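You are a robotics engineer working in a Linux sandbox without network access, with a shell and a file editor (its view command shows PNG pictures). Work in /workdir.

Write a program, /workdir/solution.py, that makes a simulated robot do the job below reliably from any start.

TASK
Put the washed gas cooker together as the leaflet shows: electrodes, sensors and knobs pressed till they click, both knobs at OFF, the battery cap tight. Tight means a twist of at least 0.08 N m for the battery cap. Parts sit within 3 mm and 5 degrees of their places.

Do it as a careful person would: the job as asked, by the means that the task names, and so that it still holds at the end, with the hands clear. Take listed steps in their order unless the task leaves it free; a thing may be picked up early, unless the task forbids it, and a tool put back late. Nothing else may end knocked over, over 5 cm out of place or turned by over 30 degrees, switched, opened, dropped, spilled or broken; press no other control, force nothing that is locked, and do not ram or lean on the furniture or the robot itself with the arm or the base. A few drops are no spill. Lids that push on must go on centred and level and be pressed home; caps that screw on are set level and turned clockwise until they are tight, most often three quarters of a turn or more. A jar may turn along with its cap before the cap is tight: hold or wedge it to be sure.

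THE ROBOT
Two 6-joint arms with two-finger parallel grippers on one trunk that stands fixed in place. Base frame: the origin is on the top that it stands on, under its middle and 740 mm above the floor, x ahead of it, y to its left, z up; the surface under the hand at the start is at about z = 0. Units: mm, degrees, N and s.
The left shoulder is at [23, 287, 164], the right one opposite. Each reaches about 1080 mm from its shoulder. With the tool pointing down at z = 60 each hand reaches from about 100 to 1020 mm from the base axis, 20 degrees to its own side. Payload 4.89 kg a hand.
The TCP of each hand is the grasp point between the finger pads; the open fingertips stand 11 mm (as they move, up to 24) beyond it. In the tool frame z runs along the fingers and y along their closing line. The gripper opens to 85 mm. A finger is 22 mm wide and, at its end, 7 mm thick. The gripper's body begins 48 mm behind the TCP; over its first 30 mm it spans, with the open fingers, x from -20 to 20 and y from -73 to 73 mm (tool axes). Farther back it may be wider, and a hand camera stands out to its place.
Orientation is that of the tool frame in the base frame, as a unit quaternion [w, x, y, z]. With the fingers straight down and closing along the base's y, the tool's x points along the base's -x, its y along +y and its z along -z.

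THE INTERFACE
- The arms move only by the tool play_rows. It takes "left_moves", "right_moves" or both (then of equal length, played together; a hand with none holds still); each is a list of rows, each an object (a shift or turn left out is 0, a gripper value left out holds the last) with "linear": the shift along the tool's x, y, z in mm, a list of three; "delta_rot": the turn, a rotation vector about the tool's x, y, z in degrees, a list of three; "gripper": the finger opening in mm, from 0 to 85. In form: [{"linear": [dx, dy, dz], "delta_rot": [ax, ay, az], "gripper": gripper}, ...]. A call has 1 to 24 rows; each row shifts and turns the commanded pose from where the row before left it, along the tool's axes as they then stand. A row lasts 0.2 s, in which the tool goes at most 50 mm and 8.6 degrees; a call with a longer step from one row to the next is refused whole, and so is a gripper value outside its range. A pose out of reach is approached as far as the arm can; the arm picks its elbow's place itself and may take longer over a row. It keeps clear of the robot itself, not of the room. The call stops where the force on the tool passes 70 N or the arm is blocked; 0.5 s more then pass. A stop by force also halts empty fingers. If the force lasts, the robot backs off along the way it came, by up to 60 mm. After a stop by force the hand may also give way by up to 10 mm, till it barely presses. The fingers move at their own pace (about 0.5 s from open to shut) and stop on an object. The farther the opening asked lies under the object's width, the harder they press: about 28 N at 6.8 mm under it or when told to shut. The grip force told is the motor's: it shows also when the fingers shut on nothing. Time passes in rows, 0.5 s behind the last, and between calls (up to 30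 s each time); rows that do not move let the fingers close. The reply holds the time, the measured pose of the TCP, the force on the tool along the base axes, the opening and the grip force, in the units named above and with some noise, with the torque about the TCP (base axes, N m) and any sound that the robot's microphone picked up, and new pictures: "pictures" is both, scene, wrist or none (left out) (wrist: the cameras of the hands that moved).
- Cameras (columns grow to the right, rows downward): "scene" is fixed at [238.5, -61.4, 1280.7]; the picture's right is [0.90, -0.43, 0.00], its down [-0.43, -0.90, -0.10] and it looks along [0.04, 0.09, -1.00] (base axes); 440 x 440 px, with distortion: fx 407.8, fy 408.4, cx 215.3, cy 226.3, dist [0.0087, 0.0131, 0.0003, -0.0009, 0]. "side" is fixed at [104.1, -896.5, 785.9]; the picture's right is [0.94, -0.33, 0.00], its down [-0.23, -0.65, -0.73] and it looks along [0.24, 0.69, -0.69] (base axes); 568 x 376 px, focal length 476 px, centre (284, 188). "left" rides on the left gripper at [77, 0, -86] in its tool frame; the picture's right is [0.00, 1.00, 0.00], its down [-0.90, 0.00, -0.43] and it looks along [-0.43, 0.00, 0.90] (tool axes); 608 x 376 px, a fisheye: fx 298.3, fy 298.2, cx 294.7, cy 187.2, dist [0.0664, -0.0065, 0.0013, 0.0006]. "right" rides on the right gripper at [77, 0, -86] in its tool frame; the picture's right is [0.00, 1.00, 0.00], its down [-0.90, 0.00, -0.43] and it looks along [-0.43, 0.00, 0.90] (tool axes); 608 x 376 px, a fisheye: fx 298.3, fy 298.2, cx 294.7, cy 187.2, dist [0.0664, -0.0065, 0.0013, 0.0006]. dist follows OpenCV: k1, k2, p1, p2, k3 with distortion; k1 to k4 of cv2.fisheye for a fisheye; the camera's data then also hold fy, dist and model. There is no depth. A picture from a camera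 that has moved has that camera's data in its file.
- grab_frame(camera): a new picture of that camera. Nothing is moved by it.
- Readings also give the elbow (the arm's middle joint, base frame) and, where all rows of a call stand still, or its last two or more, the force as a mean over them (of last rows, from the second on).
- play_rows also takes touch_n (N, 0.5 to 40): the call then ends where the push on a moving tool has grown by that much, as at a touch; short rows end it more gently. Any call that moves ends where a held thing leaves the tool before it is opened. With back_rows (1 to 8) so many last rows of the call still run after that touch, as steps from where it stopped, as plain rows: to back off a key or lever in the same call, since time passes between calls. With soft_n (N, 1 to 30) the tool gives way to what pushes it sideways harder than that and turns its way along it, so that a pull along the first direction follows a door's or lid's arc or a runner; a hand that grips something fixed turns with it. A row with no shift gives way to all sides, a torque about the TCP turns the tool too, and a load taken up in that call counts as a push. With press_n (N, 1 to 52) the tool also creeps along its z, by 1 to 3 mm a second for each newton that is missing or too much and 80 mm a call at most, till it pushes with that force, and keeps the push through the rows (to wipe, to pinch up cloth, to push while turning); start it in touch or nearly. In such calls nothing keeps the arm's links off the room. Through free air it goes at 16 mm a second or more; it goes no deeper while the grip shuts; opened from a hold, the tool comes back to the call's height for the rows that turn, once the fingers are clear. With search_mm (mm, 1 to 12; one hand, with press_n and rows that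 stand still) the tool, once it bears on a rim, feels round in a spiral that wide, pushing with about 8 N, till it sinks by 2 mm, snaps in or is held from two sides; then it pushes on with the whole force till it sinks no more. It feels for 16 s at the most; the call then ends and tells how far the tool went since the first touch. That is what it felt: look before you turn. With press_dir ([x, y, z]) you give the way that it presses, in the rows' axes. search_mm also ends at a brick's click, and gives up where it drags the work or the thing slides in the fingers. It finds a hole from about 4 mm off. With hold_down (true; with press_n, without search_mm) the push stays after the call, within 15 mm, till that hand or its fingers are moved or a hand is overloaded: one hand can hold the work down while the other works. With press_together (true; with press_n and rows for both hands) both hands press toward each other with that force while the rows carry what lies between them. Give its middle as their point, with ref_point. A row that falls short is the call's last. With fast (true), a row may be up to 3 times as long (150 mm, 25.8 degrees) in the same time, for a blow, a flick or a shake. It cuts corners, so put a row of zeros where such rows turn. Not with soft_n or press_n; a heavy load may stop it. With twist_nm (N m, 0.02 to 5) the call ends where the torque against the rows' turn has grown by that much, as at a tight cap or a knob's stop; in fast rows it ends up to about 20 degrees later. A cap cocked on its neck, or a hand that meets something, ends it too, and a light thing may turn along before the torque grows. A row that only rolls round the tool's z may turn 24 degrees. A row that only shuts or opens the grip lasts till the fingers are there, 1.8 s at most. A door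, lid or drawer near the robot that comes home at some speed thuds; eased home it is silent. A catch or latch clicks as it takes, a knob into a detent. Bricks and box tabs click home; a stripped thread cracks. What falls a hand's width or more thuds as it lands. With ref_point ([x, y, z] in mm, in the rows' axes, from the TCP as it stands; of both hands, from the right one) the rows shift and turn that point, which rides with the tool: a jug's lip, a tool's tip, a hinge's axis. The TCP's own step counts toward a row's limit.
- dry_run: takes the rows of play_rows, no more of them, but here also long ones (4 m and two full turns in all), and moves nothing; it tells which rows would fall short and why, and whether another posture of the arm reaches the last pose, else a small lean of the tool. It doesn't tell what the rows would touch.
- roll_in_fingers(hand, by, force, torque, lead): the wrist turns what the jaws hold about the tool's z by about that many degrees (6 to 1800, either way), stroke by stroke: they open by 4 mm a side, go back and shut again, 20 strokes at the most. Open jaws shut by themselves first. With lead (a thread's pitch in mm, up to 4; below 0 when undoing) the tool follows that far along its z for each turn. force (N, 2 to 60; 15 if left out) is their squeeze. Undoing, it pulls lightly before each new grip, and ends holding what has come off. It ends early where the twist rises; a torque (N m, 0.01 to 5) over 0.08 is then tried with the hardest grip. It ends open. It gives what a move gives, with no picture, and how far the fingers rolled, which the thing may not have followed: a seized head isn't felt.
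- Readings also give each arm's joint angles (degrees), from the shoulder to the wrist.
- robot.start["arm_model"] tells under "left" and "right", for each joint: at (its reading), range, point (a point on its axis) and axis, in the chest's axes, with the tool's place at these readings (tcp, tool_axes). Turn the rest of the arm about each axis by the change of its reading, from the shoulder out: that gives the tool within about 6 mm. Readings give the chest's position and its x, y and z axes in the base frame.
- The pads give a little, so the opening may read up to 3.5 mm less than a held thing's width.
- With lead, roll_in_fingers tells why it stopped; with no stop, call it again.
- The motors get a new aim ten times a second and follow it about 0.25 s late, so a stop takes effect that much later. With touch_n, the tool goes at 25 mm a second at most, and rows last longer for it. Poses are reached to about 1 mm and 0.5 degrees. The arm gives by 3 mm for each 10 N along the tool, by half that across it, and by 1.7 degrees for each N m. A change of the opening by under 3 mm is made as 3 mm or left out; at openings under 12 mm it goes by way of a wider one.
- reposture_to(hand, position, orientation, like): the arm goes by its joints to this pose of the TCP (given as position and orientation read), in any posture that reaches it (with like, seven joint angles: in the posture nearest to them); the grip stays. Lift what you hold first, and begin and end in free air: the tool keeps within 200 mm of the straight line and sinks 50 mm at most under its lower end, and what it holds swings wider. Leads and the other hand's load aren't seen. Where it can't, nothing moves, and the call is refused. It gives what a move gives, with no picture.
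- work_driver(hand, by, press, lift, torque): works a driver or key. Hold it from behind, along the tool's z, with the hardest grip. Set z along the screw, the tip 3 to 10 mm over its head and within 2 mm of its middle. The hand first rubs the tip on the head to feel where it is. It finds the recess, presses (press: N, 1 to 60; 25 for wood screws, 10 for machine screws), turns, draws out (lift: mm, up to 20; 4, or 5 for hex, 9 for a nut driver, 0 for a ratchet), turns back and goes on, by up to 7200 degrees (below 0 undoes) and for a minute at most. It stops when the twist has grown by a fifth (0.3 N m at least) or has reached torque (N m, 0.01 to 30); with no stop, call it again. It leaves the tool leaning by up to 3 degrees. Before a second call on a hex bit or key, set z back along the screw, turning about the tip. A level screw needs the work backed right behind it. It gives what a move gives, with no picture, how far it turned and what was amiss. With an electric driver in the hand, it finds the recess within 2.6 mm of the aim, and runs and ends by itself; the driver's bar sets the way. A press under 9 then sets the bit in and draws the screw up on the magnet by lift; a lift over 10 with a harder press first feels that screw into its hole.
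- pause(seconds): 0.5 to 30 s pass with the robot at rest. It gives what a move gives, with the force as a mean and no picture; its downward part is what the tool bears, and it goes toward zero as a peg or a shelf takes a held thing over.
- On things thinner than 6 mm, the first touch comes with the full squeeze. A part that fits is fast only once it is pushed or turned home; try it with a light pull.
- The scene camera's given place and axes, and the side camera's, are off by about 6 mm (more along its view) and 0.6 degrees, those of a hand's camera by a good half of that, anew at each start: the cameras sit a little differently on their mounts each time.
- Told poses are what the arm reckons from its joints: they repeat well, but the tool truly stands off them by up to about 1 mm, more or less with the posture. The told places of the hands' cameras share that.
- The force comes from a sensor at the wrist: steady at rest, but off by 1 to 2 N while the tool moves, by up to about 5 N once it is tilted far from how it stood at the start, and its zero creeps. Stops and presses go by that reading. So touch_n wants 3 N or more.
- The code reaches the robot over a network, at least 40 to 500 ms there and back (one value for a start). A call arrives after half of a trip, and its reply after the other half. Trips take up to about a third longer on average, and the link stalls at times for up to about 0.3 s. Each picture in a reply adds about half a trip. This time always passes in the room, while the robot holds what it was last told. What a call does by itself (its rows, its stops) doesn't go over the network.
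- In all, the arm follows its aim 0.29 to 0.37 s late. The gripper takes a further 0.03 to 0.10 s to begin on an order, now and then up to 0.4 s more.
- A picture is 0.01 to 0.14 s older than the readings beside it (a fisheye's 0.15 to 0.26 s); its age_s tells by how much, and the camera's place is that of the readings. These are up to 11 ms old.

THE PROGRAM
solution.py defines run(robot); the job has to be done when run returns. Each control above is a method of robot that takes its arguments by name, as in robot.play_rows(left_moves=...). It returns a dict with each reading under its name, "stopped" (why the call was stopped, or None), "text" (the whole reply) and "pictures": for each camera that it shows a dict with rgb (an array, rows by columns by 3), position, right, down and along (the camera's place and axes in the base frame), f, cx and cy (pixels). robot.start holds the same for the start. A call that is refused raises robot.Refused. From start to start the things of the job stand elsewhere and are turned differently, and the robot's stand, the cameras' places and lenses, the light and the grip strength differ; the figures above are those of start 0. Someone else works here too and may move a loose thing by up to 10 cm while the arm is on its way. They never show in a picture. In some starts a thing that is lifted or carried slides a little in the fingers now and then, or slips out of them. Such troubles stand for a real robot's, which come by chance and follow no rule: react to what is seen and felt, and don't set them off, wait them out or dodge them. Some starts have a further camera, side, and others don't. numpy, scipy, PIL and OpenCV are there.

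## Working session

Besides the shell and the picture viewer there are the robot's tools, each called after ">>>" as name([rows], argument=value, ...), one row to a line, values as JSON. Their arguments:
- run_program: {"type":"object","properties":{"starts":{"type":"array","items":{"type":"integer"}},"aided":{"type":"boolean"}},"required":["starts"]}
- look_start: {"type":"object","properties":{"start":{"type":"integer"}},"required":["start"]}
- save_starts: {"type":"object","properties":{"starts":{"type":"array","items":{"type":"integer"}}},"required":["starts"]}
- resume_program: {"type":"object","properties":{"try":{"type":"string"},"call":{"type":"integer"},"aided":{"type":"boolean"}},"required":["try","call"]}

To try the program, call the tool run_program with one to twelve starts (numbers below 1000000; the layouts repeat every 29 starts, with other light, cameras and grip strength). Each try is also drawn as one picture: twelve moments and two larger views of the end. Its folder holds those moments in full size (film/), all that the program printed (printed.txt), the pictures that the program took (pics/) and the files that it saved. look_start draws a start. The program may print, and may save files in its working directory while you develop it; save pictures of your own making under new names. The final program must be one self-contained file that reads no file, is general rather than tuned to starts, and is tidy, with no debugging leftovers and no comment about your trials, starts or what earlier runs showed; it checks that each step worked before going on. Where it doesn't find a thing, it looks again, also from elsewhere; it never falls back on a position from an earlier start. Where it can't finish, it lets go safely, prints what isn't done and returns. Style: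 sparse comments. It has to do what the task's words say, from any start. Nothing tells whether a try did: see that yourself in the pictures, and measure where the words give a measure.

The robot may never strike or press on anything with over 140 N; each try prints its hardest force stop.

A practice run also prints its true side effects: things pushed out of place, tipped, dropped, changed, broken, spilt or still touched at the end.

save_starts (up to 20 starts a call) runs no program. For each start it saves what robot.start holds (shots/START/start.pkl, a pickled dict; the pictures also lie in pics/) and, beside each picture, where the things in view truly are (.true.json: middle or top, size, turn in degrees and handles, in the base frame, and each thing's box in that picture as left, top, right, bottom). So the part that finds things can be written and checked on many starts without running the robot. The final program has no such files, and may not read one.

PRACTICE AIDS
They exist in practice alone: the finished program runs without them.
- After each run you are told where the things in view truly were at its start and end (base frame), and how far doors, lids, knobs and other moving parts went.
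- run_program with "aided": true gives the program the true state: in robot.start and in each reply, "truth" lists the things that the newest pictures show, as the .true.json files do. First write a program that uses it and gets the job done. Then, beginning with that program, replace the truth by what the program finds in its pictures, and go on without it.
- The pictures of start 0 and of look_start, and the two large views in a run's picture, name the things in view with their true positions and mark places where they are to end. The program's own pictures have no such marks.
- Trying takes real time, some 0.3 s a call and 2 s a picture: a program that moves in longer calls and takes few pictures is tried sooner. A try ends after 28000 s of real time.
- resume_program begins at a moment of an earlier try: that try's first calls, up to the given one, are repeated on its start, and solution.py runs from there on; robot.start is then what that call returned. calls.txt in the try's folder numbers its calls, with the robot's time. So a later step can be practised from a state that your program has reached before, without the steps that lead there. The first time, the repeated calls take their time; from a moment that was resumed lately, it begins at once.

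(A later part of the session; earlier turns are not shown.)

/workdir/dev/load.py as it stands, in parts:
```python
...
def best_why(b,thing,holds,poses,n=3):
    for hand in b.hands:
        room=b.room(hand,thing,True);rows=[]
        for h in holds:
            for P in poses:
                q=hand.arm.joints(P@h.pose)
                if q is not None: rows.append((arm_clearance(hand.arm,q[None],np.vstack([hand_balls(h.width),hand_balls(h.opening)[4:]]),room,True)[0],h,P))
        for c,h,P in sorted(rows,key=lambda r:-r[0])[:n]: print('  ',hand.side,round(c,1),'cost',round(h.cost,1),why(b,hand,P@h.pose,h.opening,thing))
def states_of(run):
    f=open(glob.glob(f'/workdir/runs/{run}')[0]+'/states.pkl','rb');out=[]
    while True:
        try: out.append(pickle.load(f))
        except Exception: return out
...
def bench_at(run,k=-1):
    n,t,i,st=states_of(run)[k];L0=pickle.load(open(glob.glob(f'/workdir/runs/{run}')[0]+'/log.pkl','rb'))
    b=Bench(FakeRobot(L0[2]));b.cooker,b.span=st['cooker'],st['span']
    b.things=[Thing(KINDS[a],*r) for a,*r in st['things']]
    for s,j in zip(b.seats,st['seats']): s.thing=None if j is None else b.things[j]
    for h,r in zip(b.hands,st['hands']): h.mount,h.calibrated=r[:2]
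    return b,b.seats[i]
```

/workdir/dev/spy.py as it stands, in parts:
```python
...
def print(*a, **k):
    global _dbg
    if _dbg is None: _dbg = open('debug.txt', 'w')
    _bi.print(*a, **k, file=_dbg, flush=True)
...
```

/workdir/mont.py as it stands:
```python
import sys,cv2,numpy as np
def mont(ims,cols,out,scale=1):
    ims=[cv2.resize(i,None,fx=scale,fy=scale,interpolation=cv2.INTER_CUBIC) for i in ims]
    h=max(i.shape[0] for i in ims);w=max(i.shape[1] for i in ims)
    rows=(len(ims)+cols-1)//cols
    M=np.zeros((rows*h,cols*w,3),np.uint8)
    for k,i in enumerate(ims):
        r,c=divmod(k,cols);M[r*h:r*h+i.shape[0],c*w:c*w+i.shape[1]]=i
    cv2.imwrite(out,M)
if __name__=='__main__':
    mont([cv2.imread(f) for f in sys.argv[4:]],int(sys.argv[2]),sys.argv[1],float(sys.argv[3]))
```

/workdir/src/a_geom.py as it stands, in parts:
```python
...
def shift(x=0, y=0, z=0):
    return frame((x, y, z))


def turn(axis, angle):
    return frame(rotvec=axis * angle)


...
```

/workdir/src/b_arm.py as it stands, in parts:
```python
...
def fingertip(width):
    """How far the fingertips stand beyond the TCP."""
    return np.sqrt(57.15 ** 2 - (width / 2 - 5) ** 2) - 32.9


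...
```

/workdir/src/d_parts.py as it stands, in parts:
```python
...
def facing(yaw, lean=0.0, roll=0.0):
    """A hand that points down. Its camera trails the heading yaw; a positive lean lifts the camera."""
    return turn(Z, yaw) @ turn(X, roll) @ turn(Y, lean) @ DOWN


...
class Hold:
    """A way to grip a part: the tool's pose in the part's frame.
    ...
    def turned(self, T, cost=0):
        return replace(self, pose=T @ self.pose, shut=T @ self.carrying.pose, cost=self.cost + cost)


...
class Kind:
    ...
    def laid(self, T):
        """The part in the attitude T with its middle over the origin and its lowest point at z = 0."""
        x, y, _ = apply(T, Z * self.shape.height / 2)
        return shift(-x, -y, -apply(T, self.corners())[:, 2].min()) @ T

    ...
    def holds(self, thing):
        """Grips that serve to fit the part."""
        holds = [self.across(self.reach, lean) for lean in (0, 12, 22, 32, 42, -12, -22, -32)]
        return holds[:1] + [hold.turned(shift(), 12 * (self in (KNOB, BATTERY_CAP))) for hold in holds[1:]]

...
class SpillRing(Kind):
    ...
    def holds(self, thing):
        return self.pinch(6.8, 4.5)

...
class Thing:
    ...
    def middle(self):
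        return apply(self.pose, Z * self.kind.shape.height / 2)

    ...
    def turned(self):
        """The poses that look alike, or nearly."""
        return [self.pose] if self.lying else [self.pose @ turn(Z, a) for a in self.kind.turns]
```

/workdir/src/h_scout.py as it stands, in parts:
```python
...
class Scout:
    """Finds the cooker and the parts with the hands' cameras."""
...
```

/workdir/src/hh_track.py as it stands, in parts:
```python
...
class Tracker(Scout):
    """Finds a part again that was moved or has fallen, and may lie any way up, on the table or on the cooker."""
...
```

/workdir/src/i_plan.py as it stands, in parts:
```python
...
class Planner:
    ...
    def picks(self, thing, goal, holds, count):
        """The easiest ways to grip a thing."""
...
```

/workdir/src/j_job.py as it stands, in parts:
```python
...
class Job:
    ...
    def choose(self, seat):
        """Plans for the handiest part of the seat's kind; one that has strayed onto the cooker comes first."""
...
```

View /tmp/a.png

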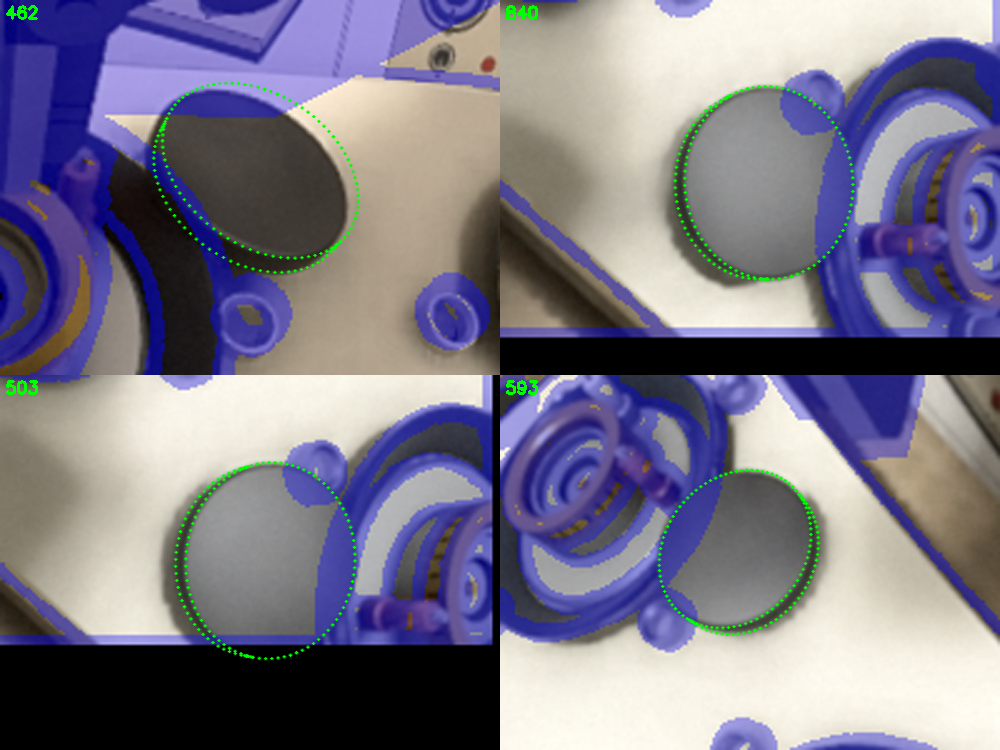

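```bash
cd /workdir && cat > dev/t31.py <<'E'
import sys,time; sys.path.insert(0,'/workdir/dev')
from load import *
def job_at(run,k=-1):
    b,seat=bench_at(run,k);j=Job.__new__(Job);j.bench=b;j.scout=Scout(b);j.tracker=Tracker(b);j.planner=Planner(b);j.tracker.hunt=lambda t:None
    return j,seat
def tryit(j,seat):
    t0=time.time()
    try: j.plan=j.choose(seat)
    except Trouble as e: print('  TROUBLE',e)
    print('   t',round(time.time()-t0,1))
if __name__=='__main__':
    for run in('017_start3','017_start5'):
        j,seat=job_at(run);print(run,seat.kind.name);tryit(j,seat)
    S=states_of('017_start1')
    for k,(n,t,i,st) in enumerate(S):
        if i in(4,6,8,10,12,14,17,19) and S[k-1][2]!=i:
            for name,att in(('over',turn(Y,180)),('side',turn(Y,90)),('lean',turn(Y,40))):
                j,seat=job_at('017_start1',k);ts=[t for t in j.bench.loose if t.kind is seat.kind]
                for t in ts[1:]: j.bench.things.remove(t)
                t=ts[0];t.pose=shift(*t.middle[:2])@t.kind.laid(att);print(seat.kind.name,name);tryit(j,seat)
    j,seat=job_at('017_start1',-1)
    for s in j.bench.seats:
        if s.kind.clicks:
            top=shift(z=s.kind.shape.height);holds=[Hold(top@facing(0,l)@shift(y=3.5,z=-fingertip(0)),0,0,abs(l)) for l in(0,8,-8)]
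            print(s.kind.name,[round(p.cost,1) for p in j.planner.picks(s.thing,None,holds,1)])
E
python3 dev/t31.py 2>&1 | cut -c1-170
```

```text
017_start3 large spill ring
  plan direct left [413. 281.   7.] tilt 0 1 5 22 [-21. 162. -61.] 41.0 [468. 107.  61.] 0
   t 0.9
017_start5 knob bezel
  TROUBLE there is no room to grip it
   t 2.7
large spill ring over
  TROUBLE there is no room to grip it
   t 0.2
large spill ring side
  plan shift left [371. 372.  63.] tilt 90 0 5 85 [-66. -97.   3.] 51.0 [410. 410.   0.] 0
   t 0.5
large spill ring lean
  plan shift left [371. 372.  40.] tilt 40 0 5 85 [ -54. -139.  -37.] 49.9 [410. 410.   0.] 0
   t 0.4
large burner head over
  plan shift right [ 178. -373.   10.] tilt 180 22.0 58 55 [135.  56. -66.] 34.1 [ 298. -335.   25.] 62
   t 11.2
large burner head side
  plan shift right [ 178. -373.   29.] tilt 90 10.5 58 55 [  -8. -131.   17.] 48.0 [ 330. -290.    0.] 0
   t 1.9
large burner head lean
  plan shift right [ 178. -373.   26.] tilt 40 5.5 58 55 [  18. -117.   -3.] 40.7 [ 410. -290.    0.] 0
   t 2.3
large flame ring over
  plan shift left [530. 528.   6.] tilt 180 10.5 58 55 [-36. 134.  14.] 18.8 [375. 527.  28.] 72
   t 8.3
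large flame ring side
  TROUBLE there is no room to grip it
   t 3.6
large flame ring lean
  plan shift left [530. 528.  23.] tilt 40 10.5 58 55 [-35. 172.  30.] 38.9 [450. 330.   0.] 0
   t 0.9
large burner cap over
  plan shift right [ 403. -493.    7.] tilt 180 10.5 58 55 [ 87. 114. -33.] 19.3 [ 417. -470.   26.] 72
   t 8.7
large burner cap side
  plan shift right [ 403. -493.   29.] tilt 90 16.5 58 55 [  -6. -141.   19.] 65.7 [ 430. -290.    0.] 0
   t 2.2
large burner cap lean
  plan shift right [ 403. -493.   19.] tilt 40 5.5 58 55 [ -54. -151.   33.] 32.5 [ 430. -290.    0.] 0
   t 0.8
pan support over
  TROUBLE there is no room to grip it
   t 0.1
pan support side
  TROUBLE there is no room to grip it
   t 0.1
pan support lean
  plan shift right [ 584. -334.   49.] tilt 40 5 5 120 [  -0. -160.   -0.] 31.2 [ 530. -350.    0.] 0
   t 0.5
knob bezel over
  plan shift left [ 23. 177.   4.] tilt 180 10.5 53 55 [ -0. 138.  -0.] 19.2 [294. 330.  25.] 72
   t 15.2
knob bezel side
  plan shift left [ 23. 177.  26.] tilt 90 10.5 53 55 [   8. -131.  -17.] 42.0 [330. 290.   0.] 0
   t 2.1
knob bezel lean
  plan shift left [ 23. 177.  20.] tilt 40 0.0 53 55 [  -0. -140.   -0.] 29.1 [130.  90.   0.] 0
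   t 1.6
gas knob over
  plan shift right [ 232. -226.   12.] tilt 180 10.5 38 55 [ 71. 122. -27.] 19.7 [ 280. -296.   18.] 72
   t 12.2
gas knob side
  plan shift right [ 232. -226.   19.] tilt 90 16.0 38 55 [   6. -141.  -19.] 48.1 [ 250. -150.    0.] 0
   t 2.6
gas knob lean
  plan shift right [ 232. -226.   21.] tilt 40 3.0 38 55 [  54. -131.  -20.] 27.4 [ 250. -150.    0.] 0
   t 0.6
battery cap over
  plan shift right [ 124. -157.   12.] tilt 180 15.0 28 55 [ -31. -117.  -18.] 24.3 [ 140. -156.   13.] 72
   t 25.8
battery cap side
  plan shift right [ 124. -157.   14.] tilt 90 10.5 28 55 [  -0. -132.   -0.] 43.0 [ 230. -150.    0.] 0
   t 2.7
battery cap lean
  plan shift right [ 124. -157.   18.] tilt 40 0.0 28 55 [  -0. -140.   -0.] 29.9 [150. -70.   0.] 0
   t 1.0
flame sensor [np.float64(12.7)]
flame sensor [np.float64(13.1)]
spark electrode [np.float64(11.3)]
spark electrode [np.float64(11.7)]
gas knob [np.float64(7.0)]
gas knob [np.float64(6.9)]
```

```bash
cd /workdir && cat > /tmp/t.py <<'E'
import sys; sys.path.insert(0,'/workdir/dev')
from t31 import *
j,seat=job_at('017_start5');b=j.bench;print(b.span,b.cooker[:3,3]);b.span[1]=max(b.span[1],628);tryit(j,seat)
for t in b.loose:
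    if t.kind is seat.kind: print(t.middle);best_why(b,t,t.kind.holds(t),t.turned(),2)
E
python3 /tmp/t.py 2>&1 | cut -c1-200
```

```text
[-565, 610] [440.301337    53.79385832  61.53151938]
  plan direct left [152. 605.   4.] tilt 0 10.5 53 55 [ -18. -137.   -7.] 27.2 [355. -48.  62.] 0
   t 0.2
[152.3455315  604.91019287   4.05      ]
   left 7.1 cost 10.5 q=[-56.   0. 155. 139. 129. -65.] hand 14.5 ball [ 0. 41.  4.  6.] at [168.3 643.   20.5] links 52 own 54 25 7
   left 2.9 cost 8.0 q=[-67.  -6. 154. 134. 119. -63.] hand 2.9 ball [  0.  50. -62.  24.] at [189.9 654.9  76.6] links 23 own 63 32 24
   right -32.3 cost 10.5 q=[ 70.  79.  25. 134.  59. 138.] hand 14.5 ball [  0. -41.   4.   6.] at [119.7 579.6  20.5] links -32 own 485 282 107
   right -61.1 cost 10.5 q=[ 72.  75.  34. 146.  69. 154.] hand 14.5 ball [  0. -41.   4.   6.] at [114.3 588.9  20.5] links -61 own 487 278 98
```

>>> run_program(starts=[3,5,7,8,9,10,11,12,13,14,15,16], aided=true)

```text
start 3: the program ran to its end; ended at 2213 s after 586 calls; force stops 0; side effects: none; picture: runs/018_start3/film.png
truly, at the start (base frame, mm): gas cooker body middle [440.0, 4.0, 43.0], turned -88.0 degrees; large spill ring middle [329.0, 339.0, 8.0], turned -142.0 degrees; large burner head middle [230.0, -309.0, 10.0], turned 61.0 degrees; large flame ring middle [325.0, 509.0, 6.0], turned 129.0 degrees; large burner cap middle [501.0, -509.0, 7.0], turned -86.0 degrees; pan support middle [537.0, 342.0, 30.0], turned -73.0 degrees; knob bezel middle [93.0, 145.0, 4.0], turned 70.0 degrees; small spill ring middle [362.0, -300.0, 8.0], turned -80.0 degrees; small burner head middle [81.0, 277.0, 10.0], turned -139.0 degrees; small flame ring middle [68.0, -260.0, 6.0], turned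 -154.0 degrees; small burner cap middle [415.0, 543.0, 7.0], turned 58.0 degrees; pan support middle [617.0, -341.0, 30.0], turned -109.0 degrees; knob bezel middle [357.0, -424.0, 4.0], turned 160.0 degrees; ignition battery middle [174.0, 149.0, 25.0], turned 44.0 degrees; white spark electrode middle [118.0, 8.0, 5.0], turned 15.0 degrees; copper flame sensor middle [178.0, 19.0, 5.0], turned -97.0 degrees
truly, at the end (base frame, mm): gas cooker body middle [440.0, 4.0, 43.0], turned -88.0 degrees; large spill ring middle [468.0, 108.0, 70.0], turned 105.0 degrees; large burner head middle [467.0, 107.0, 78.0], turned 48.0 degrees; large flame ring middle [467.0, 107.0, 89.0], turned 174.0 degrees; large burner cap middle [467.0, 107.0, 96.0], turned -27.0 degrees; pan support middle [468.0, 108.0, 92.0], turned -88.0 degrees; knob bezel middle [352.0, -102.0, 66.0], turned -104.0 degrees; small spill ring middle [474.0, -98.0, 70.0], turned -19.0 degrees; small burner head middle [475.0, -99.0, 78.0], turned 95.0 degrees; small flame ring middle [475.0, -99.0, 89.0], turned 145.0 degrees; small burner cap middle [475.0, -99.0, 96.0], turned 102.0 degrees; pan support middle [475.0, -98.0, 92.0], turned -88.0 degrees; knob bezel middle [345.0, 104.0, 66.0], turned -130.0 degrees; ignition battery middle [348.0, 0.0, 57.0], turned 31.0 degrees; white spark electrode middle [496.0, -75.0, 86.0], turned 53.0 degrees; copper flame sensor middle [495.0, 81.0, 86.0], turned 137.0 degrees
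seated 20 retries 27 drops 1 15 skipped []

start 5: the program ran to its end; ended at 2431 s after 572 calls; force stops 0; side effects: none; picture: runs/018_start5/film.png
truly, at the start (base frame, mm): gas cooker body middle [449.0, 53.0, 43.0], turned -91.0 degrees; large spill ring middle [250.0, 372.0, 8.0], turned -165.0 degrees; large burner head middle [242.0, -464.0, 10.0], turned 88.0 degrees; large flame ring middle [278.0, 508.0, 6.0], turned 84.0 degrees; large burner cap middle [491.0, -426.0, 7.0], turned -102.0 degrees; pan support middle [576.0, 424.0, 30.0], turned 108.0 degrees; knob bezel middle [153.0, 604.0, 4.0], turned 165.0 degrees; small spill ring middle [317.0, -310.0, 8.0], turned -77.0 degrees; small burner head middle [402.0, 542.0, 10.0], turned -105.0 degrees; small flame ring middle [55.0, -237.0, 6.0], turned 73.0 degrees; small burner cap middle [431.0, 358.0, 7.0], turned -92.0 degrees; pan support middle [611.0, -286.0, 30.0], turned 101.0 degrees; knob bezel middle [455.0, -249.0, 4.0], turned -177.0 degrees; ignition battery middle [282.0, 3.0, 25.0], turned -100.0 degrees; white spark electrode middle [168.0, 109.0, 5.0], turned 140.0 degrees; copper flame sensor middle [101.0, 142.0, 5.0], turned -124.0 degrees
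truly, at the end (base frame, mm): gas cooker body middle [449.0, 54.0, 43.0], turned -91.0 degrees; large spill ring middle [483.0, 155.0, 70.0], turned 164.0 degrees; large burner head middle [482.0, 156.0, 78.0], turned -139.0 degrees; large flame ring middle [482.0, 156.0, 89.0], turned 100.0 degrees; large burner cap middle [483.0, 156.0, 96.0], turned -88.0 degrees; pan support middle [478.0, -51.0, 92.0], turned 89.0 degrees; knob bezel middle [355.0, -48.0, 66.0], turned -44.0 degrees; small spill ring middle [478.0, -51.0, 70.0], turned -48.0 degrees; small burner head middle [478.0, -50.0, 78.0], turned -150.0 degrees; small flame ring middle [478.0, -50.0, 89.0], turned -5.0 degrees; small burner cap middle [479.0, -50.0, 96.0], turned -153.0 degrees; pan support middle [483.0, 156.0, 92.0], turned 179.0 degrees; knob bezel middle [360.0, 158.0, 66.0], turned -140.0 degrees; ignition battery middle [357.0, 55.0, 57.0], turned -131.0 degrees; white spark electrode middle [510.0, 182.0, 86.0], turned -72.0 degrees; gas knob middle [231.0, -108.0, 20.0], turned -106.0 degrees
TIME UP at 19 battery cap
seated 18 retries 25 drops 0 7 skipped [18]

start 7: the program ran to its end; ended at 2352 s after 407 calls; force stops 0; side effects: none; picture: runs/018_start7/film.png
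truly, at the start (base frame, mm): gas cooker body middle [449.0, 5.0, 43.0], turned -90.0 degrees; large spill ring middle [368.0, 316.0, 8.0], turned -87.0 degrees; large burner head middle [204.0, -282.0, 10.0], turned 20.0 degrees; large flame ring middle [203.0, 362.0, 6.0], turned 16.0 degrees; large burner cap middle [512.0, -395.0, 7.0], turned -104.0 degrees; pan support middle [635.0, 348.0, 30.0], turned 103.0 degrees; knob bezel middle [138.0, 77.0, 4.0], turned 108.0 degrees; small spill ring middle [349.0, -408.0, 8.0], turned 127.0 degrees; small burner head middle [435.0, 433.0, 10.0], turned -157.0 degrees; small flame ring middle [334.0, -541.0, 6.0], turned -50.0 degrees; small burner cap middle [320.0, 436.0, 7.0], turned -123.0 degrees; pan support middle [691.0, -356.0, 30.0], turned -55.0 degrees; knob bezel middle [518.0, -276.0, 4.0], turned 14.0 degrees; ignition battery middle [279.0, -71.0, 25.0], turned -132.0 degrees; white spark electrode middle [265.0, 145.0, 5.0], turned -101.0 degrees; copper flame sensor middle [129.0, 6.0, 5.0], turned -78.0 degrees
truly, at the end (base frame, mm): gas cooker body middle [449.0, 5.0, 43.0], turned -90.0 degrees; large spill ring middle [479.0, 107.0, 70.0], turned 165.0 degrees; large burner head middle [480.0, 108.0, 78.0], turned 5.0 degrees; large flame ring middle [480.0, 108.0, 89.0], turned -120.0 degrees; large burner cap middle [480.0, 109.0, 96.0], turned 151.0 degrees; pan support middle [480.0, -98.0, 92.0], turned 90.0 degrees; knob bezel middle [138.0, 77.0, 4.0], turned 108.0 degrees; small spill ring middle [480.0, -98.0, 70.0], turned 37.0 degrees; small burner head middle [480.0, -98.0, 78.0], turned -142.0 degrees; small flame ring middle [480.0, -98.0, 89.0], turned 43.0 degrees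; small burner cap middle [481.0, -98.0, 96.0], turned -177.0 degrees; pan support middle [481.0, 108.0, 92.0], turned 180.0 degrees; knob bezel middle [515.0, -277.0, 4.0], turned 12.0 degrees; ignition battery middle [279.0, -71.0, 25.0], turned -132.0 degrees; white spark electrode middle [502.0, -76.0, 86.0], turned 36.0 degrees; gas knob middle [152.0, 221.0, 12.0], turned -61.0 degrees
TIME UP at 13 pan support
seated 11 retries 32 drops 1 6 skipped [0, 1]

start 8: the program ran to its end; ended at 2327 s after 556 calls; force stops 0; side effects: none; picture: runs/018_start8/film.png
truly, at the start (base frame, mm): gas cooker body middle [444.0, 64.0, 43.0], turned -89.0 degrees; large spill ring middle [410.0, 363.0, 8.0], turned -82.0 degrees; large burner head middle [191.0, -442.0, 10.0], turned -39.0 degrees; large flame ring middle [227.0, 557.0, 6.0], turned -127.0 degrees; large burner cap middle [203.0, -305.0, 7.0], turned -139.0 degrees; pan support middle [610.0, 481.0, 30.0], turned -93.0 degrees; knob bezel middle [126.0, 115.0, 4.0], turned -143.0 degrees; small spill ring middle [358.0, -319.0, 8.0], turned -89.0 degrees; small burner head middle [198.0, 368.0, 10.0], turned -31.0 degrees; small flame ring middle [357.0, -432.0, 6.0], turned -88.0 degrees; small burner cap middle [369.0, 529.0, 7.0], turned -61.0 degrees; pan support middle [648.0, -288.0, 30.0], turned 50.0 degrees; knob bezel middle [235.0, -189.0, 4.0], turned -20.0 degrees; ignition battery middle [259.0, -23.0, 25.0], turned -3.0 degrees; white spark electrode middle [127.0, 120.0, 13.0], turned -73.0 degrees; copper flame sensor middle [202.0, -54.0, 5.0], turned -21.0 degrees
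truly, at the end (base frame, mm): gas cooker body middle [444.0, 64.0, 43.0], turned -89.0 degrees; large spill ring middle [474.0, 167.0, 70.0], turned 142.0 degrees; large burner head middle [474.0, 168.0, 78.0], turned 80.0 degrees; large flame ring middle [475.0, 168.0, 89.0], turned 174.0 degrees; large burner cap middle [475.0, 169.0, 96.0], turned 90.0 degrees; pan support middle [475.0, 168.0, 92.0], turned -89.0 degrees; knob bezel middle [352.0, 166.0, 66.0], turned -116.0 degrees; small spill ring middle [478.0, -38.0, 70.0], turned 17.0 degrees; small burner head middle [477.0, -38.0, 78.0], turned 167.0 degrees; small flame ring middle [477.0, -38.0, 89.0], turned -14.0 degrees; small burner cap middle [477.0, -39.0, 96.0], turned -103.0 degrees; pan support middle [477.0, -39.0, 92.0], turned 90.0 degrees; knob bezel middle [354.0, -40.0, 66.0], turned 26.0 degrees; ignition battery middle [352.0, 64.0, 57.0], turned 13.0 degrees; white spark electrode middle [499.0, -16.0, 86.0], turned 86.0 degrees; copper flame sensor middle [499.0, -60.0, 86.0], turned 44.0 degrees
TIME UP at 18 gas knob
seated 18 retries 20 drops 1 6 skipped []

start 9: the program ran to its end; ended at 2326 s after 441 calls; force stops 0; side effects: none; picture: runs/018_start9/film.png
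truly, at the start (base frame, mm): gas cooker body middle [446.0, 500.0, 43.0], turned -90.0 degrees; large spill ring middle [304.0, 818.0, 8.0], turned 177.0 degrees; large burner head middle [236.0, 99.0, 10.0], turned 12.0 degrees; large flame ring middle [355.0, 981.0, 6.0], turned -10.0 degrees; large burner cap middle [382.0, 58.0, 7.0], turned 80.0 degrees; pan support middle [572.0, 825.0, 30.0], turned 97.0 degrees; knob bezel middle [84.0, 798.0, 4.0], turned -176.0 degrees; small spill ring middle [347.0, 202.0, 8.0], turned -94.0 degrees; small burner head middle [168.0, 1009.0, 10.0], turned -151.0 degrees; small flame ring middle [84.0, 192.0, 6.0], turned -59.0 degrees; small burner cap middle [443.0, 992.0, 7.0], turned -57.0 degrees; pan support middle [543.0, 165.0, 30.0], turned -150.0 degrees; knob bezel middle [365.0, -41.0, 4.0], turned -41.0 degrees; ignition battery middle [110.0, 580.0, 25.0], turned 16.0 degrees; white spark electrode middle [176.0, 543.0, 5.0], turned 76.0 degrees; copper flame sensor middle [166.0, 478.0, 5.0], turned 90.0 degrees
truly, at the end (base frame, mm): gas cooker body middle [446.0, 500.0, 43.0], turned -90.0 degrees; large spill ring middle [477.0, 603.0, 70.0], turned 132.0 degrees; large burner head middle [477.0, 603.0, 78.0], turned 56.0 degrees; large flame ring middle [477.0, 603.0, 89.0], turned -85.0 degrees; large burner cap middle [477.0, 602.0, 96.0], turned 110.0 degrees; pan support middle [477.0, 398.0, 92.0], turned 90.0 degrees; knob bezel middle [354.0, 604.0, 66.0], turned 123.0 degrees; small spill ring middle [477.0, 398.0, 70.0], turned -79.0 degrees; small burner head middle [477.0, 397.0, 78.0], turned 122.0 degrees; small flame ring middle [477.0, 397.0, 89.0], turned 138.0 degrees; small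 burner cap middle [478.0, 397.0, 96.0], turned -102.0 degrees; pan support middle [476.0, 603.0, 92.0], turned -180.0 degrees; knob bezel middle [355.0, 397.0, 66.0], turned 112.0 degrees; ignition battery middle [123.0, 567.0, 7.0], turned -51.0 degrees; copper flame sensor middle [166.0, 478.0, 5.0], turned 90.0 degrees; gas knob middle [92.0, 661.0, 12.0], turned -142.0 degrees
TIME UP at 16 battery
seated 15 retries 16 drops 0 6 skipped [1]

start 10: the program ran to its end; ended at 2312 s after 420 calls; force stops 0; side effects: none; picture: runs/018_start10/film.png
truly, at the start (base frame, mm): gas cooker body middle [456.0, -105.0, 43.0], turned -92.0 degrees; large spill ring middle [119.0, 238.0, 8.0], turned -87.0 degrees; large burner head middle [308.0, -619.0, 10.0], turned -112.0 degrees; large flame ring middle [260.0, 103.0, 6.0], turned 0.0 degrees; large burner cap middle [556.0, -586.0, 7.0], turned 91.0 degrees; pan support middle [576.0, 257.0, 30.0], turned 179.0 degrees; knob bezel middle [172.0, -166.0, 4.0], turned 169.0 degrees; small spill ring middle [322.0, -398.0, 8.0], turned -85.0 degrees; small burner head middle [237.0, 285.0, 10.0], turned -173.0 degrees; small flame ring middle [199.0, -494.0, 6.0], turned 5.0 degrees; small burner cap middle [424.0, 206.0, 7.0], turned 22.0 degrees; pan support middle [535.0, -427.0, 30.0], turned -94.0 degrees; knob bezel middle [116.0, -84.0, 4.0], turned 30.0 degrees; ignition battery middle [290.0, -133.0, 25.0], turned -35.0 degrees; white spark electrode middle [195.0, -91.0, 5.0], turned -173.0 degrees; copper flame sensor middle [266.0, -221.0, 5.0], turned 117.0 degrees
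truly, at the end (base frame, mm): gas cooker body middle [456.0, -105.0, 43.0], turned -92.0 degrees; large spill ring middle [491.0, -2.0, 70.0], turned -179.0 degrees; large burner head middle [490.0, -3.0, 78.0], turned -12.0 degrees; large flame ring middle [490.0, -3.0, 89.0], turned 29.0 degrees; large burner cap middle [556.0, -586.0, 7.0], turned 91.0 degrees; pan support middle [578.0, 258.0, 30.0], turned 179.0 degrees; knob bezel middle [172.0, -166.0, 4.0], turned 169.0 degrees; small spill ring middle [485.0, -208.0, 70.0], turned -101.0 degrees; small burner head middle [484.0, -209.0, 78.0], turned -160.0 degrees; small flame ring middle [199.0, -494.0, 6.0], turned 5.0 degrees; small burner cap middle [420.0, 209.0, 7.0], turned 28.0 degrees; pan support middle [535.0, -427.0, 30.0], turned -94.0 degrees; knob bezel middle [116.0, -84.0, 4.0], turned 30.0 degrees; ignition battery middle [290.0, -133.0, 25.0], turned -35.0 degrees; white spark electrode middle [376.0, -171.0, 67.0], turned 107.0 degrees; copper flame sensor middle [517.0, -31.0, 86.0], turned -140.0 degrees
TIME UP at 8 large flame ring
seated 7 retries 19 drops 0 5 skipped [3]

start 11: the program ran to its end; ended at 2311 s after 452 calls; force stops 0; side effects: none; picture: runs/018_start11/film.png
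truly, at the start (base frame, mm): gas cooker body middle [453.0, 195.0, 43.0], turned -89.0 degrees; large spill ring middle [315.0, 508.0, 8.0], turned -89.0 degrees; large burner head middle [91.0, -201.0, 10.0], turned 35.0 degrees; large flame ring middle [178.0, 498.0, 6.0], turned -52.0 degrees; large burner cap middle [392.0, -322.0, 7.0], turned 167.0 degrees; pan support middle [542.0, 594.0, 30.0], turned 161.0 degrees; knob bezel middle [122.0, 705.0, 4.0], turned 104.0 degrees; small spill ring middle [420.0, -117.0, 8.0], turned -80.0 degrees; small burner head middle [397.0, 685.0, 10.0], turned 40.0 degrees; small flame ring middle [254.0, -274.0, 6.0], turned -119.0 degrees; small burner cap middle [250.0, 629.0, 7.0], turned 162.0 degrees; pan support middle [590.0, -180.0, 30.0], turned -80.0 degrees; knob bezel middle [178.0, -79.0, 4.0], turned 72.0 degrees; ignition battery middle [284.0, 132.0, 25.0], turned -174.0 degrees; white spark electrode middle [242.0, 332.0, 5.0], turned 39.0 degrees; copper flame sensor middle [97.0, 144.0, 4.0], turned 170.0 degrees
truly, at the end (base frame, mm): gas cooker body middle [453.0, 195.0, 43.0], turned -89.0 degrees; large spill ring middle [483.0, 299.0, 70.0], turned 167.0 degrees; large burner head middle [482.0, 298.0, 78.0], turned -24.0 degrees; large flame ring middle [483.0, 298.0, 89.0], turned -66.0 degrees; large burner cap middle [483.0, 298.0, 96.0], turned -133.0 degrees; pan support middle [543.0, 592.0, 30.0], turned 163.0 degrees; knob bezel middle [122.0, 705.0, 4.0], turned 104.0 degrees; small spill ring middle [484.0, 92.0, 70.0], turned -54.0 degrees; small burner head middle [485.0, 92.0, 78.0], turned -19.0 degrees; small flame ring middle [485.0, 92.0, 89.0], turned -13.0 degrees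; small burner cap middle [250.0, 629.0, 7.0], turned 162.0 degrees; pan support middle [590.0, -180.0, 30.0], turned -80.0 degrees; knob bezel middle [178.0, -79.0, 4.0], turned 72.0 degrees; ignition battery middle [284.0, 132.0, 25.0], turned -174.0 degrees; white spark electrode middle [305.0, 236.0, 5.0], turned 23.0 degrees; copper flame sensor middle [508.0, 71.0, 86.0], turned 105.0 degrees
TIME UP at 10 large burner cap
seated 9 retries 24 drops 0 6 skipped [3]

start 12: the program ran to its end; ended at 2317 s after 481 calls; force stops 0; side effects: none; picture: runs/018_start12/film.png
truly, at the start (base frame, mm): gas cooker body middle [446.0, 0.0, 43.0], turned -90.0 degrees; large spill ring middle [342.0, 323.0, 8.0], turned -94.0 degrees; large burner head middle [202.0, -373.0, 10.0], turned -62.0 degrees; large flame ring middle [275.0, 481.0, 6.0], turned -155.0 degrees; large burner cap middle [528.0, -455.0, 7.0], turned -156.0 degrees; pan support middle [558.0, 347.0, 30.0], turned 25.0 degrees; knob bezel middle [169.0, 234.0, 4.0], turned 105.0 degrees; small spill ring middle [327.0, -299.0, 8.0], turned -89.0 degrees; small burner head middle [190.0, 317.0, 10.0], turned -122.0 degrees; small flame ring middle [409.0, -491.0, 6.0], turned 42.0 degrees; small burner cap middle [374.0, 490.0, 7.0], turned 2.0 degrees; pan support middle [505.0, -316.0, 30.0], turned 91.0 degrees; knob bezel middle [370.0, -413.0, 4.0], turned 83.0 degrees; ignition battery middle [218.0, -134.0, 25.0], turned 24.0 degrees; white spark electrode middle [153.0, 54.0, 5.0], turned 120.0 degrees; copper flame sensor middle [111.0, 64.0, 5.0], turned 117.0 degrees
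truly, at the end (base frame, mm): gas cooker body middle [446.0, 0.0, 43.0], turned -90.0 degrees; large spill ring middle [477.0, 103.0, 70.0], turned -98.0 degrees; large burner head middle [477.0, 103.0, 78.0], turned 81.0 degrees; large flame ring middle [275.0, 481.0, 6.0], turned -155.0 degrees; large burner cap middle [528.0, -455.0, 7.0], turned -156.0 degrees; pan support middle [558.0, 347.0, 30.0], turned 25.0 degrees; knob bezel middle [169.0, 234.0, 4.0], turned 105.0 degrees; small spill ring middle [476.0, -103.0, 70.0], turned 108.0 degrees; small burner head middle [477.0, -104.0, 78.0], turned 158.0 degrees; small flame ring middle [409.0, -491.0, 6.0], turned 42.0 degrees; small burner cap middle [374.0, 490.0, 7.0], turned 2.0 degrees; pan support middle [505.0, -316.0, 30.0], turned 91.0 degrees; knob bezel middle [370.0, -413.0, 4.0], turned 83.0 degrees; ignition battery middle [218.0, -134.0, 25.0], turned 24.0 degrees; white spark electrode middle [504.0, 130.0, 86.0], turned -166.0 degrees; copper flame sensor middle [499.0, -125.0, 86.0], turned -11.0 degrees
TIME UP at 7 small burner head
seated 6 retries 27 drops 2 10 skipped [0]

start 13: the program ran to its end; ended at 2376 s after 440 calls; force stops 0; side effects: none; picture: runs/018_start13/film.png
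truly, at the start (base frame, mm): gas cooker body middle [456.0, 186.0, 43.0], turned -91.0 degrees; large spill ring middle [350.0, 517.0, 8.0], turned -96.0 degrees; large burner head middle [233.0, -108.0, 10.0], turned 121.0 degrees; large flame ring middle [218.0, 728.0, 6.0], turned -173.0 degrees; large burner cap middle [382.0, -110.0, 7.0], turned -77.0 degrees; pan support middle [577.0, 537.0, 30.0], turned -18.0 degrees; knob bezel middle [54.0, 543.0, 4.0], turned 77.0 degrees; small spill ring middle [110.0, -189.0, 8.0], turned -80.0 degrees; small burner head middle [237.0, 533.0, 10.0], turned -94.0 degrees; small flame ring middle [483.0, -297.0, 6.0], turned -125.0 degrees; small burner cap middle [344.0, 655.0, 7.0], turned -71.0 degrees; pan support middle [522.0, -151.0, 30.0], turned 6.0 degrees; knob bezel middle [232.0, -219.0, 4.0], turned -55.0 degrees; ignition battery middle [149.0, 243.0, 25.0], turned -37.0 degrees; white spark electrode middle [246.0, 265.0, 4.0], turned -175.0 degrees; copper flame sensor middle [172.0, 141.0, 5.0], turned -145.0 degrees
truly, at the end (base frame, mm): gas cooker body middle [457.0, 186.0, 43.0], turned -91.0 degrees; large spill ring middle [488.0, 289.0, 70.0], turned 173.0 degrees; large burner head middle [490.0, 289.0, 78.0], turned -180.0 degrees; large flame ring middle [490.0, 289.0, 89.0], turned 96.0 degrees; large burner cap middle [491.0, 289.0, 96.0], turned -32.0 degrees; pan support middle [576.0, 363.0, 60.0], turned -14.0 degrees; knob bezel middle [363.0, 84.0, 66.0], turned -58.0 degrees; small spill ring middle [487.0, 83.0, 70.0], turned 71.0 degrees; small burner head middle [486.0, 82.0, 78.0], turned -140.0 degrees; small flame ring middle [486.0, 82.0, 89.0], turned -111.0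 degrees; small burner cap middle [487.0, 82.0, 96.0], turned -162.0 degrees; pan support middle [484.0, 292.0, 103.0], turned 93.0 degrees; knob bezel middle [367.0, 291.0, 66.0], turned 49.0 degrees; ignition battery middle [149.0, 243.0, 25.0], turned -37.0 degrees; white spark electrode middle [246.0, 265.0, 4.0], turned -175.0 degrees; copper flame sensor middle [516.0, 261.0, 86.0], turned 64.0 degrees
TIME UP at 15 knob bezel
seated 12 retries 28 drops 0 3 skipped [2, 3, 13]

start 14: the program ran to its end; ended at 2320 s after 399 calls; force stops 0; side effects: none; picture: runs/018_start14/film.png
truly, at the start (base frame, mm): gas cooker body middle [462.0, 11.0, 43.0], turned -91.0 degrees; large spill ring middle [319.0, 368.0, 8.0], turned 22.0 degrees; large burner head middle [209.0, -288.0, 10.0], turned 153.0 degrees; large flame ring middle [311.0, 534.0, 6.0], turned 7.0 degrees; large burner cap middle [386.0, -372.0, 7.0], turned 74.0 degrees; pan support middle [602.0, 387.0, 30.0], turned 73.0 degrees; knob bezel middle [88.0, 198.0, 4.0], turned -141.0 degrees; small spill ring middle [207.0, -444.0, 8.0], turned -38.0 degrees; small burner head middle [195.0, 385.0, 10.0], turned -98.0 degrees; small flame ring middle [382.0, -497.0, 6.0], turned -82.0 degrees; small burner cap middle [462.0, 470.0, 7.0], turned 168.0 degrees; pan support middle [621.0, -345.0, 30.0], turned -167.0 degrees; knob bezel middle [160.0, -115.0, 4.0], turned -177.0 degrees; ignition battery middle [192.0, -9.0, 25.0], turned 46.0 degrees; white spark electrode middle [213.0, 130.0, 5.0], turned -124.0 degrees; copper flame sensor middle [217.0, -110.0, 5.0], turned -103.0 degrees
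truly, at the end (base frame, mm): gas cooker body middle [462.0, 11.0, 43.0], turned -91.0 degrees; large spill ring middle [494.0, 114.0, 70.0], turned -132.0 degrees; large burner head middle [494.0, 114.0, 78.0], turned 122.0 degrees; large flame ring middle [311.0, 534.0, 6.0], turned 7.0 degrees; large burner cap middle [388.0, -376.0, 7.0], turned 73.0 degrees; pan support middle [602.0, 387.0, 30.0], turned 73.0 degrees; knob bezel middle [88.0, 198.0, 4.0], turned -141.0 degrees; small spill ring middle [492.0, -91.0, 70.0], turned -99.0 degrees; small burner head middle [491.0, -92.0, 78.0], turned -111.0 degrees; small flame ring middle [382.0, -497.0, 6.0], turned -82.0 degrees; small burner cap middle [462.0, 470.0, 7.0], turned 168.0 degrees; pan support middle [621.0, -345.0, 30.0], turned -167.0 degrees; knob bezel middle [160.0, -115.0, 4.0], turned -177.0 degrees; ignition battery middle [192.0, -9.0, 25.0], turned 46.0 degrees; white spark electrode middle [388.0, 94.0, 67.0], turned -55.0 degrees; copper flame sensor middle [521.0, 86.0, 86.0], turned 50.0 degrees
TIME UP at 7 small burner head
seated 6 retries 22 drops 0 6 skipped [3]

start 15: the program ran to its end; ended at 2349 s after 316 calls; force stops 0; side effects: none; picture: runs/018_start15/film.png
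truly, at the start (base frame, mm): gas cooker body middle [446.0, -100.0, 43.0], turned -90.0 degrees; large spill ring middle [384.0, 224.0, 8.0], turned -81.0 degrees; large burner head middle [95.0, -228.0, 10.0], turned -123.0 degrees; large flame ring middle [235.0, 374.0, 6.0], turned 135.0 degrees; large burner cap middle [538.0, -585.0, 7.0], turned -91.0 degrees; pan support middle [599.0, 243.0, 30.0], turned -97.0 degrees; knob bezel middle [132.0, -59.0, 4.0], turned 144.0 degrees; small spill ring middle [280.0, -603.0, 8.0], turned 12.0 degrees; small burner head middle [108.0, 229.0, 10.0], turned 28.0 degrees; small flame ring middle [234.0, -476.0, 6.0], turned 16.0 degrees; small burner cap middle [448.0, 391.0, 7.0], turned 127.0 degrees; pan support middle [426.0, -416.0, 30.0], turned -98.0 degrees; knob bezel middle [206.0, -373.0, 4.0], turned -103.0 degrees; ignition battery middle [281.0, -46.0, 25.0], turned -172.0 degrees; white spark electrode middle [172.0, 20.0, 5.0], turned -103.0 degrees; copper flame sensor middle [156.0, -127.0, 5.0], turned -136.0 degrees
truly, at the end (base frame, mm): gas cooker body middle [446.0, -100.0, 43.0], turned -90.0 degrees; large spill ring middle [384.0, 224.0, 8.0], turned -81.0 degrees; large burner head middle [95.0, -228.0, 10.0], turned -123.0 degrees; large flame ring middle [235.0, 374.0, 6.0], turned 135.0 degrees; large burner cap middle [538.0, -585.0, 7.0], turned -91.0 degrees; pan support middle [599.0, 243.0, 30.0], turned -97.0 degrees; knob bezel middle [132.0, -59.0, 4.0], turned 144.0 degrees; small spill ring middle [280.0, -603.0, 8.0], turned 12.0 degrees; small burner head middle [108.0, 229.0, 10.0], turned 28.0 degrees; small flame ring middle [234.0, -476.0, 6.0], turned 16.0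 degrees; small burner cap middle [448.0, 391.0, 7.0], turned 127.0 degrees; pan support middle [426.0, -416.0, 30.0], turned -98.0 degrees; knob bezel middle [206.0, -373.0, 4.0], turned -103.0 degrees; ignition battery middle [281.0, -46.0, 25.0], turned -172.0 degrees; copper flame sensor middle [504.0, -24.0, 86.0], turned 77.0 degrees; gas knob middle [242.0, 111.0, 12.0], turned -60.0 degrees
TIME UP at 3 spark electrode
seated 2 retries 19 drops 0 1 skipped [1]

start 16: the program ran to its end; ended at 2351 s after 478 calls; force stops 0; side effects: none; picture: runs/018_start16/film.png
truly, at the start (base frame, mm): gas cooker body middle [460.0, 1.0, 43.0], turned -89.0 degrees; large spill ring middle [413.0, 338.0, 8.0], turned -67.0 degrees; large burner head middle [192.0, -367.0, 10.0], turned -124.0 degrees; large flame ring middle [153.0, 532.0, 6.0], turned 141.0 degrees; large burner cap middle [444.0, -506.0, 7.0], turned 175.0 degrees; pan support middle [610.0, 325.0, 30.0], turned 12.0 degrees; knob bezel middle [221.0, 351.0, 4.0], turned 14.0 degrees; small spill ring middle [398.0, -349.0, 8.0], turned -90.0 degrees; small burner head middle [132.0, 230.0, 10.0], turned -127.0 degrees; small flame ring middle [361.0, -486.0, 6.0], turned -63.0 degrees; small burner cap middle [567.0, 487.0, 7.0], turned 82.0 degrees; pan support middle [571.0, -345.0, 30.0], turned -21.0 degrees; knob bezel middle [166.0, -61.0, 4.0], turned -158.0 degrees; ignition battery middle [288.0, 50.0, 25.0], turned 121.0 degrees; white spark electrode middle [214.0, 84.0, 5.0], turned 110.0 degrees; copper flame sensor middle [177.0, -14.0, 4.0], turned -58.0 degrees
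truly, at the end (base frame, mm): gas cooker body middle [460.0, 1.0, 43.0], turned -89.0 degrees; large spill ring middle [490.0, 104.0, 70.0], turned -70.0 degrees; large burner head middle [489.0, 105.0, 78.0], turned 12.0 degrees; large flame ring middle [153.0, 532.0, 6.0], turned 141.0 degrees; large burner cap middle [444.0, -506.0, 7.0], turned 175.0 degrees; pan support middle [610.0, 325.0, 30.0], turned 12.0 degrees; knob bezel middle [221.0, 351.0, 4.0], turned 14.0 degrees; small spill ring middle [492.0, -102.0, 70.0], turned -51.0 degrees; small burner head middle [269.0, 69.0, 22.0], turned -88.0 degrees; small flame ring middle [361.0, -486.0, 6.0], turned -63.0 degrees; small burner cap middle [567.0, 487.0, 7.0], turned 82.0 degrees; pan support middle [572.0, -345.0, 30.0], turned -22.0 degrees; knob bezel middle [166.0, -61.0, 4.0], turned -158.0 degrees; ignition battery middle [298.0, 14.0, 7.0], turned -16.0 degrees; copper flame sensor middle [517.0, 78.0, 86.0], turned -65.0 degrees; gas knob middle [247.0, 168.0, 12.0], turned -175.0 degrees
TIME UP at 7 small burner head
seated 7 retries 22 drops 2 9 skipped []
```

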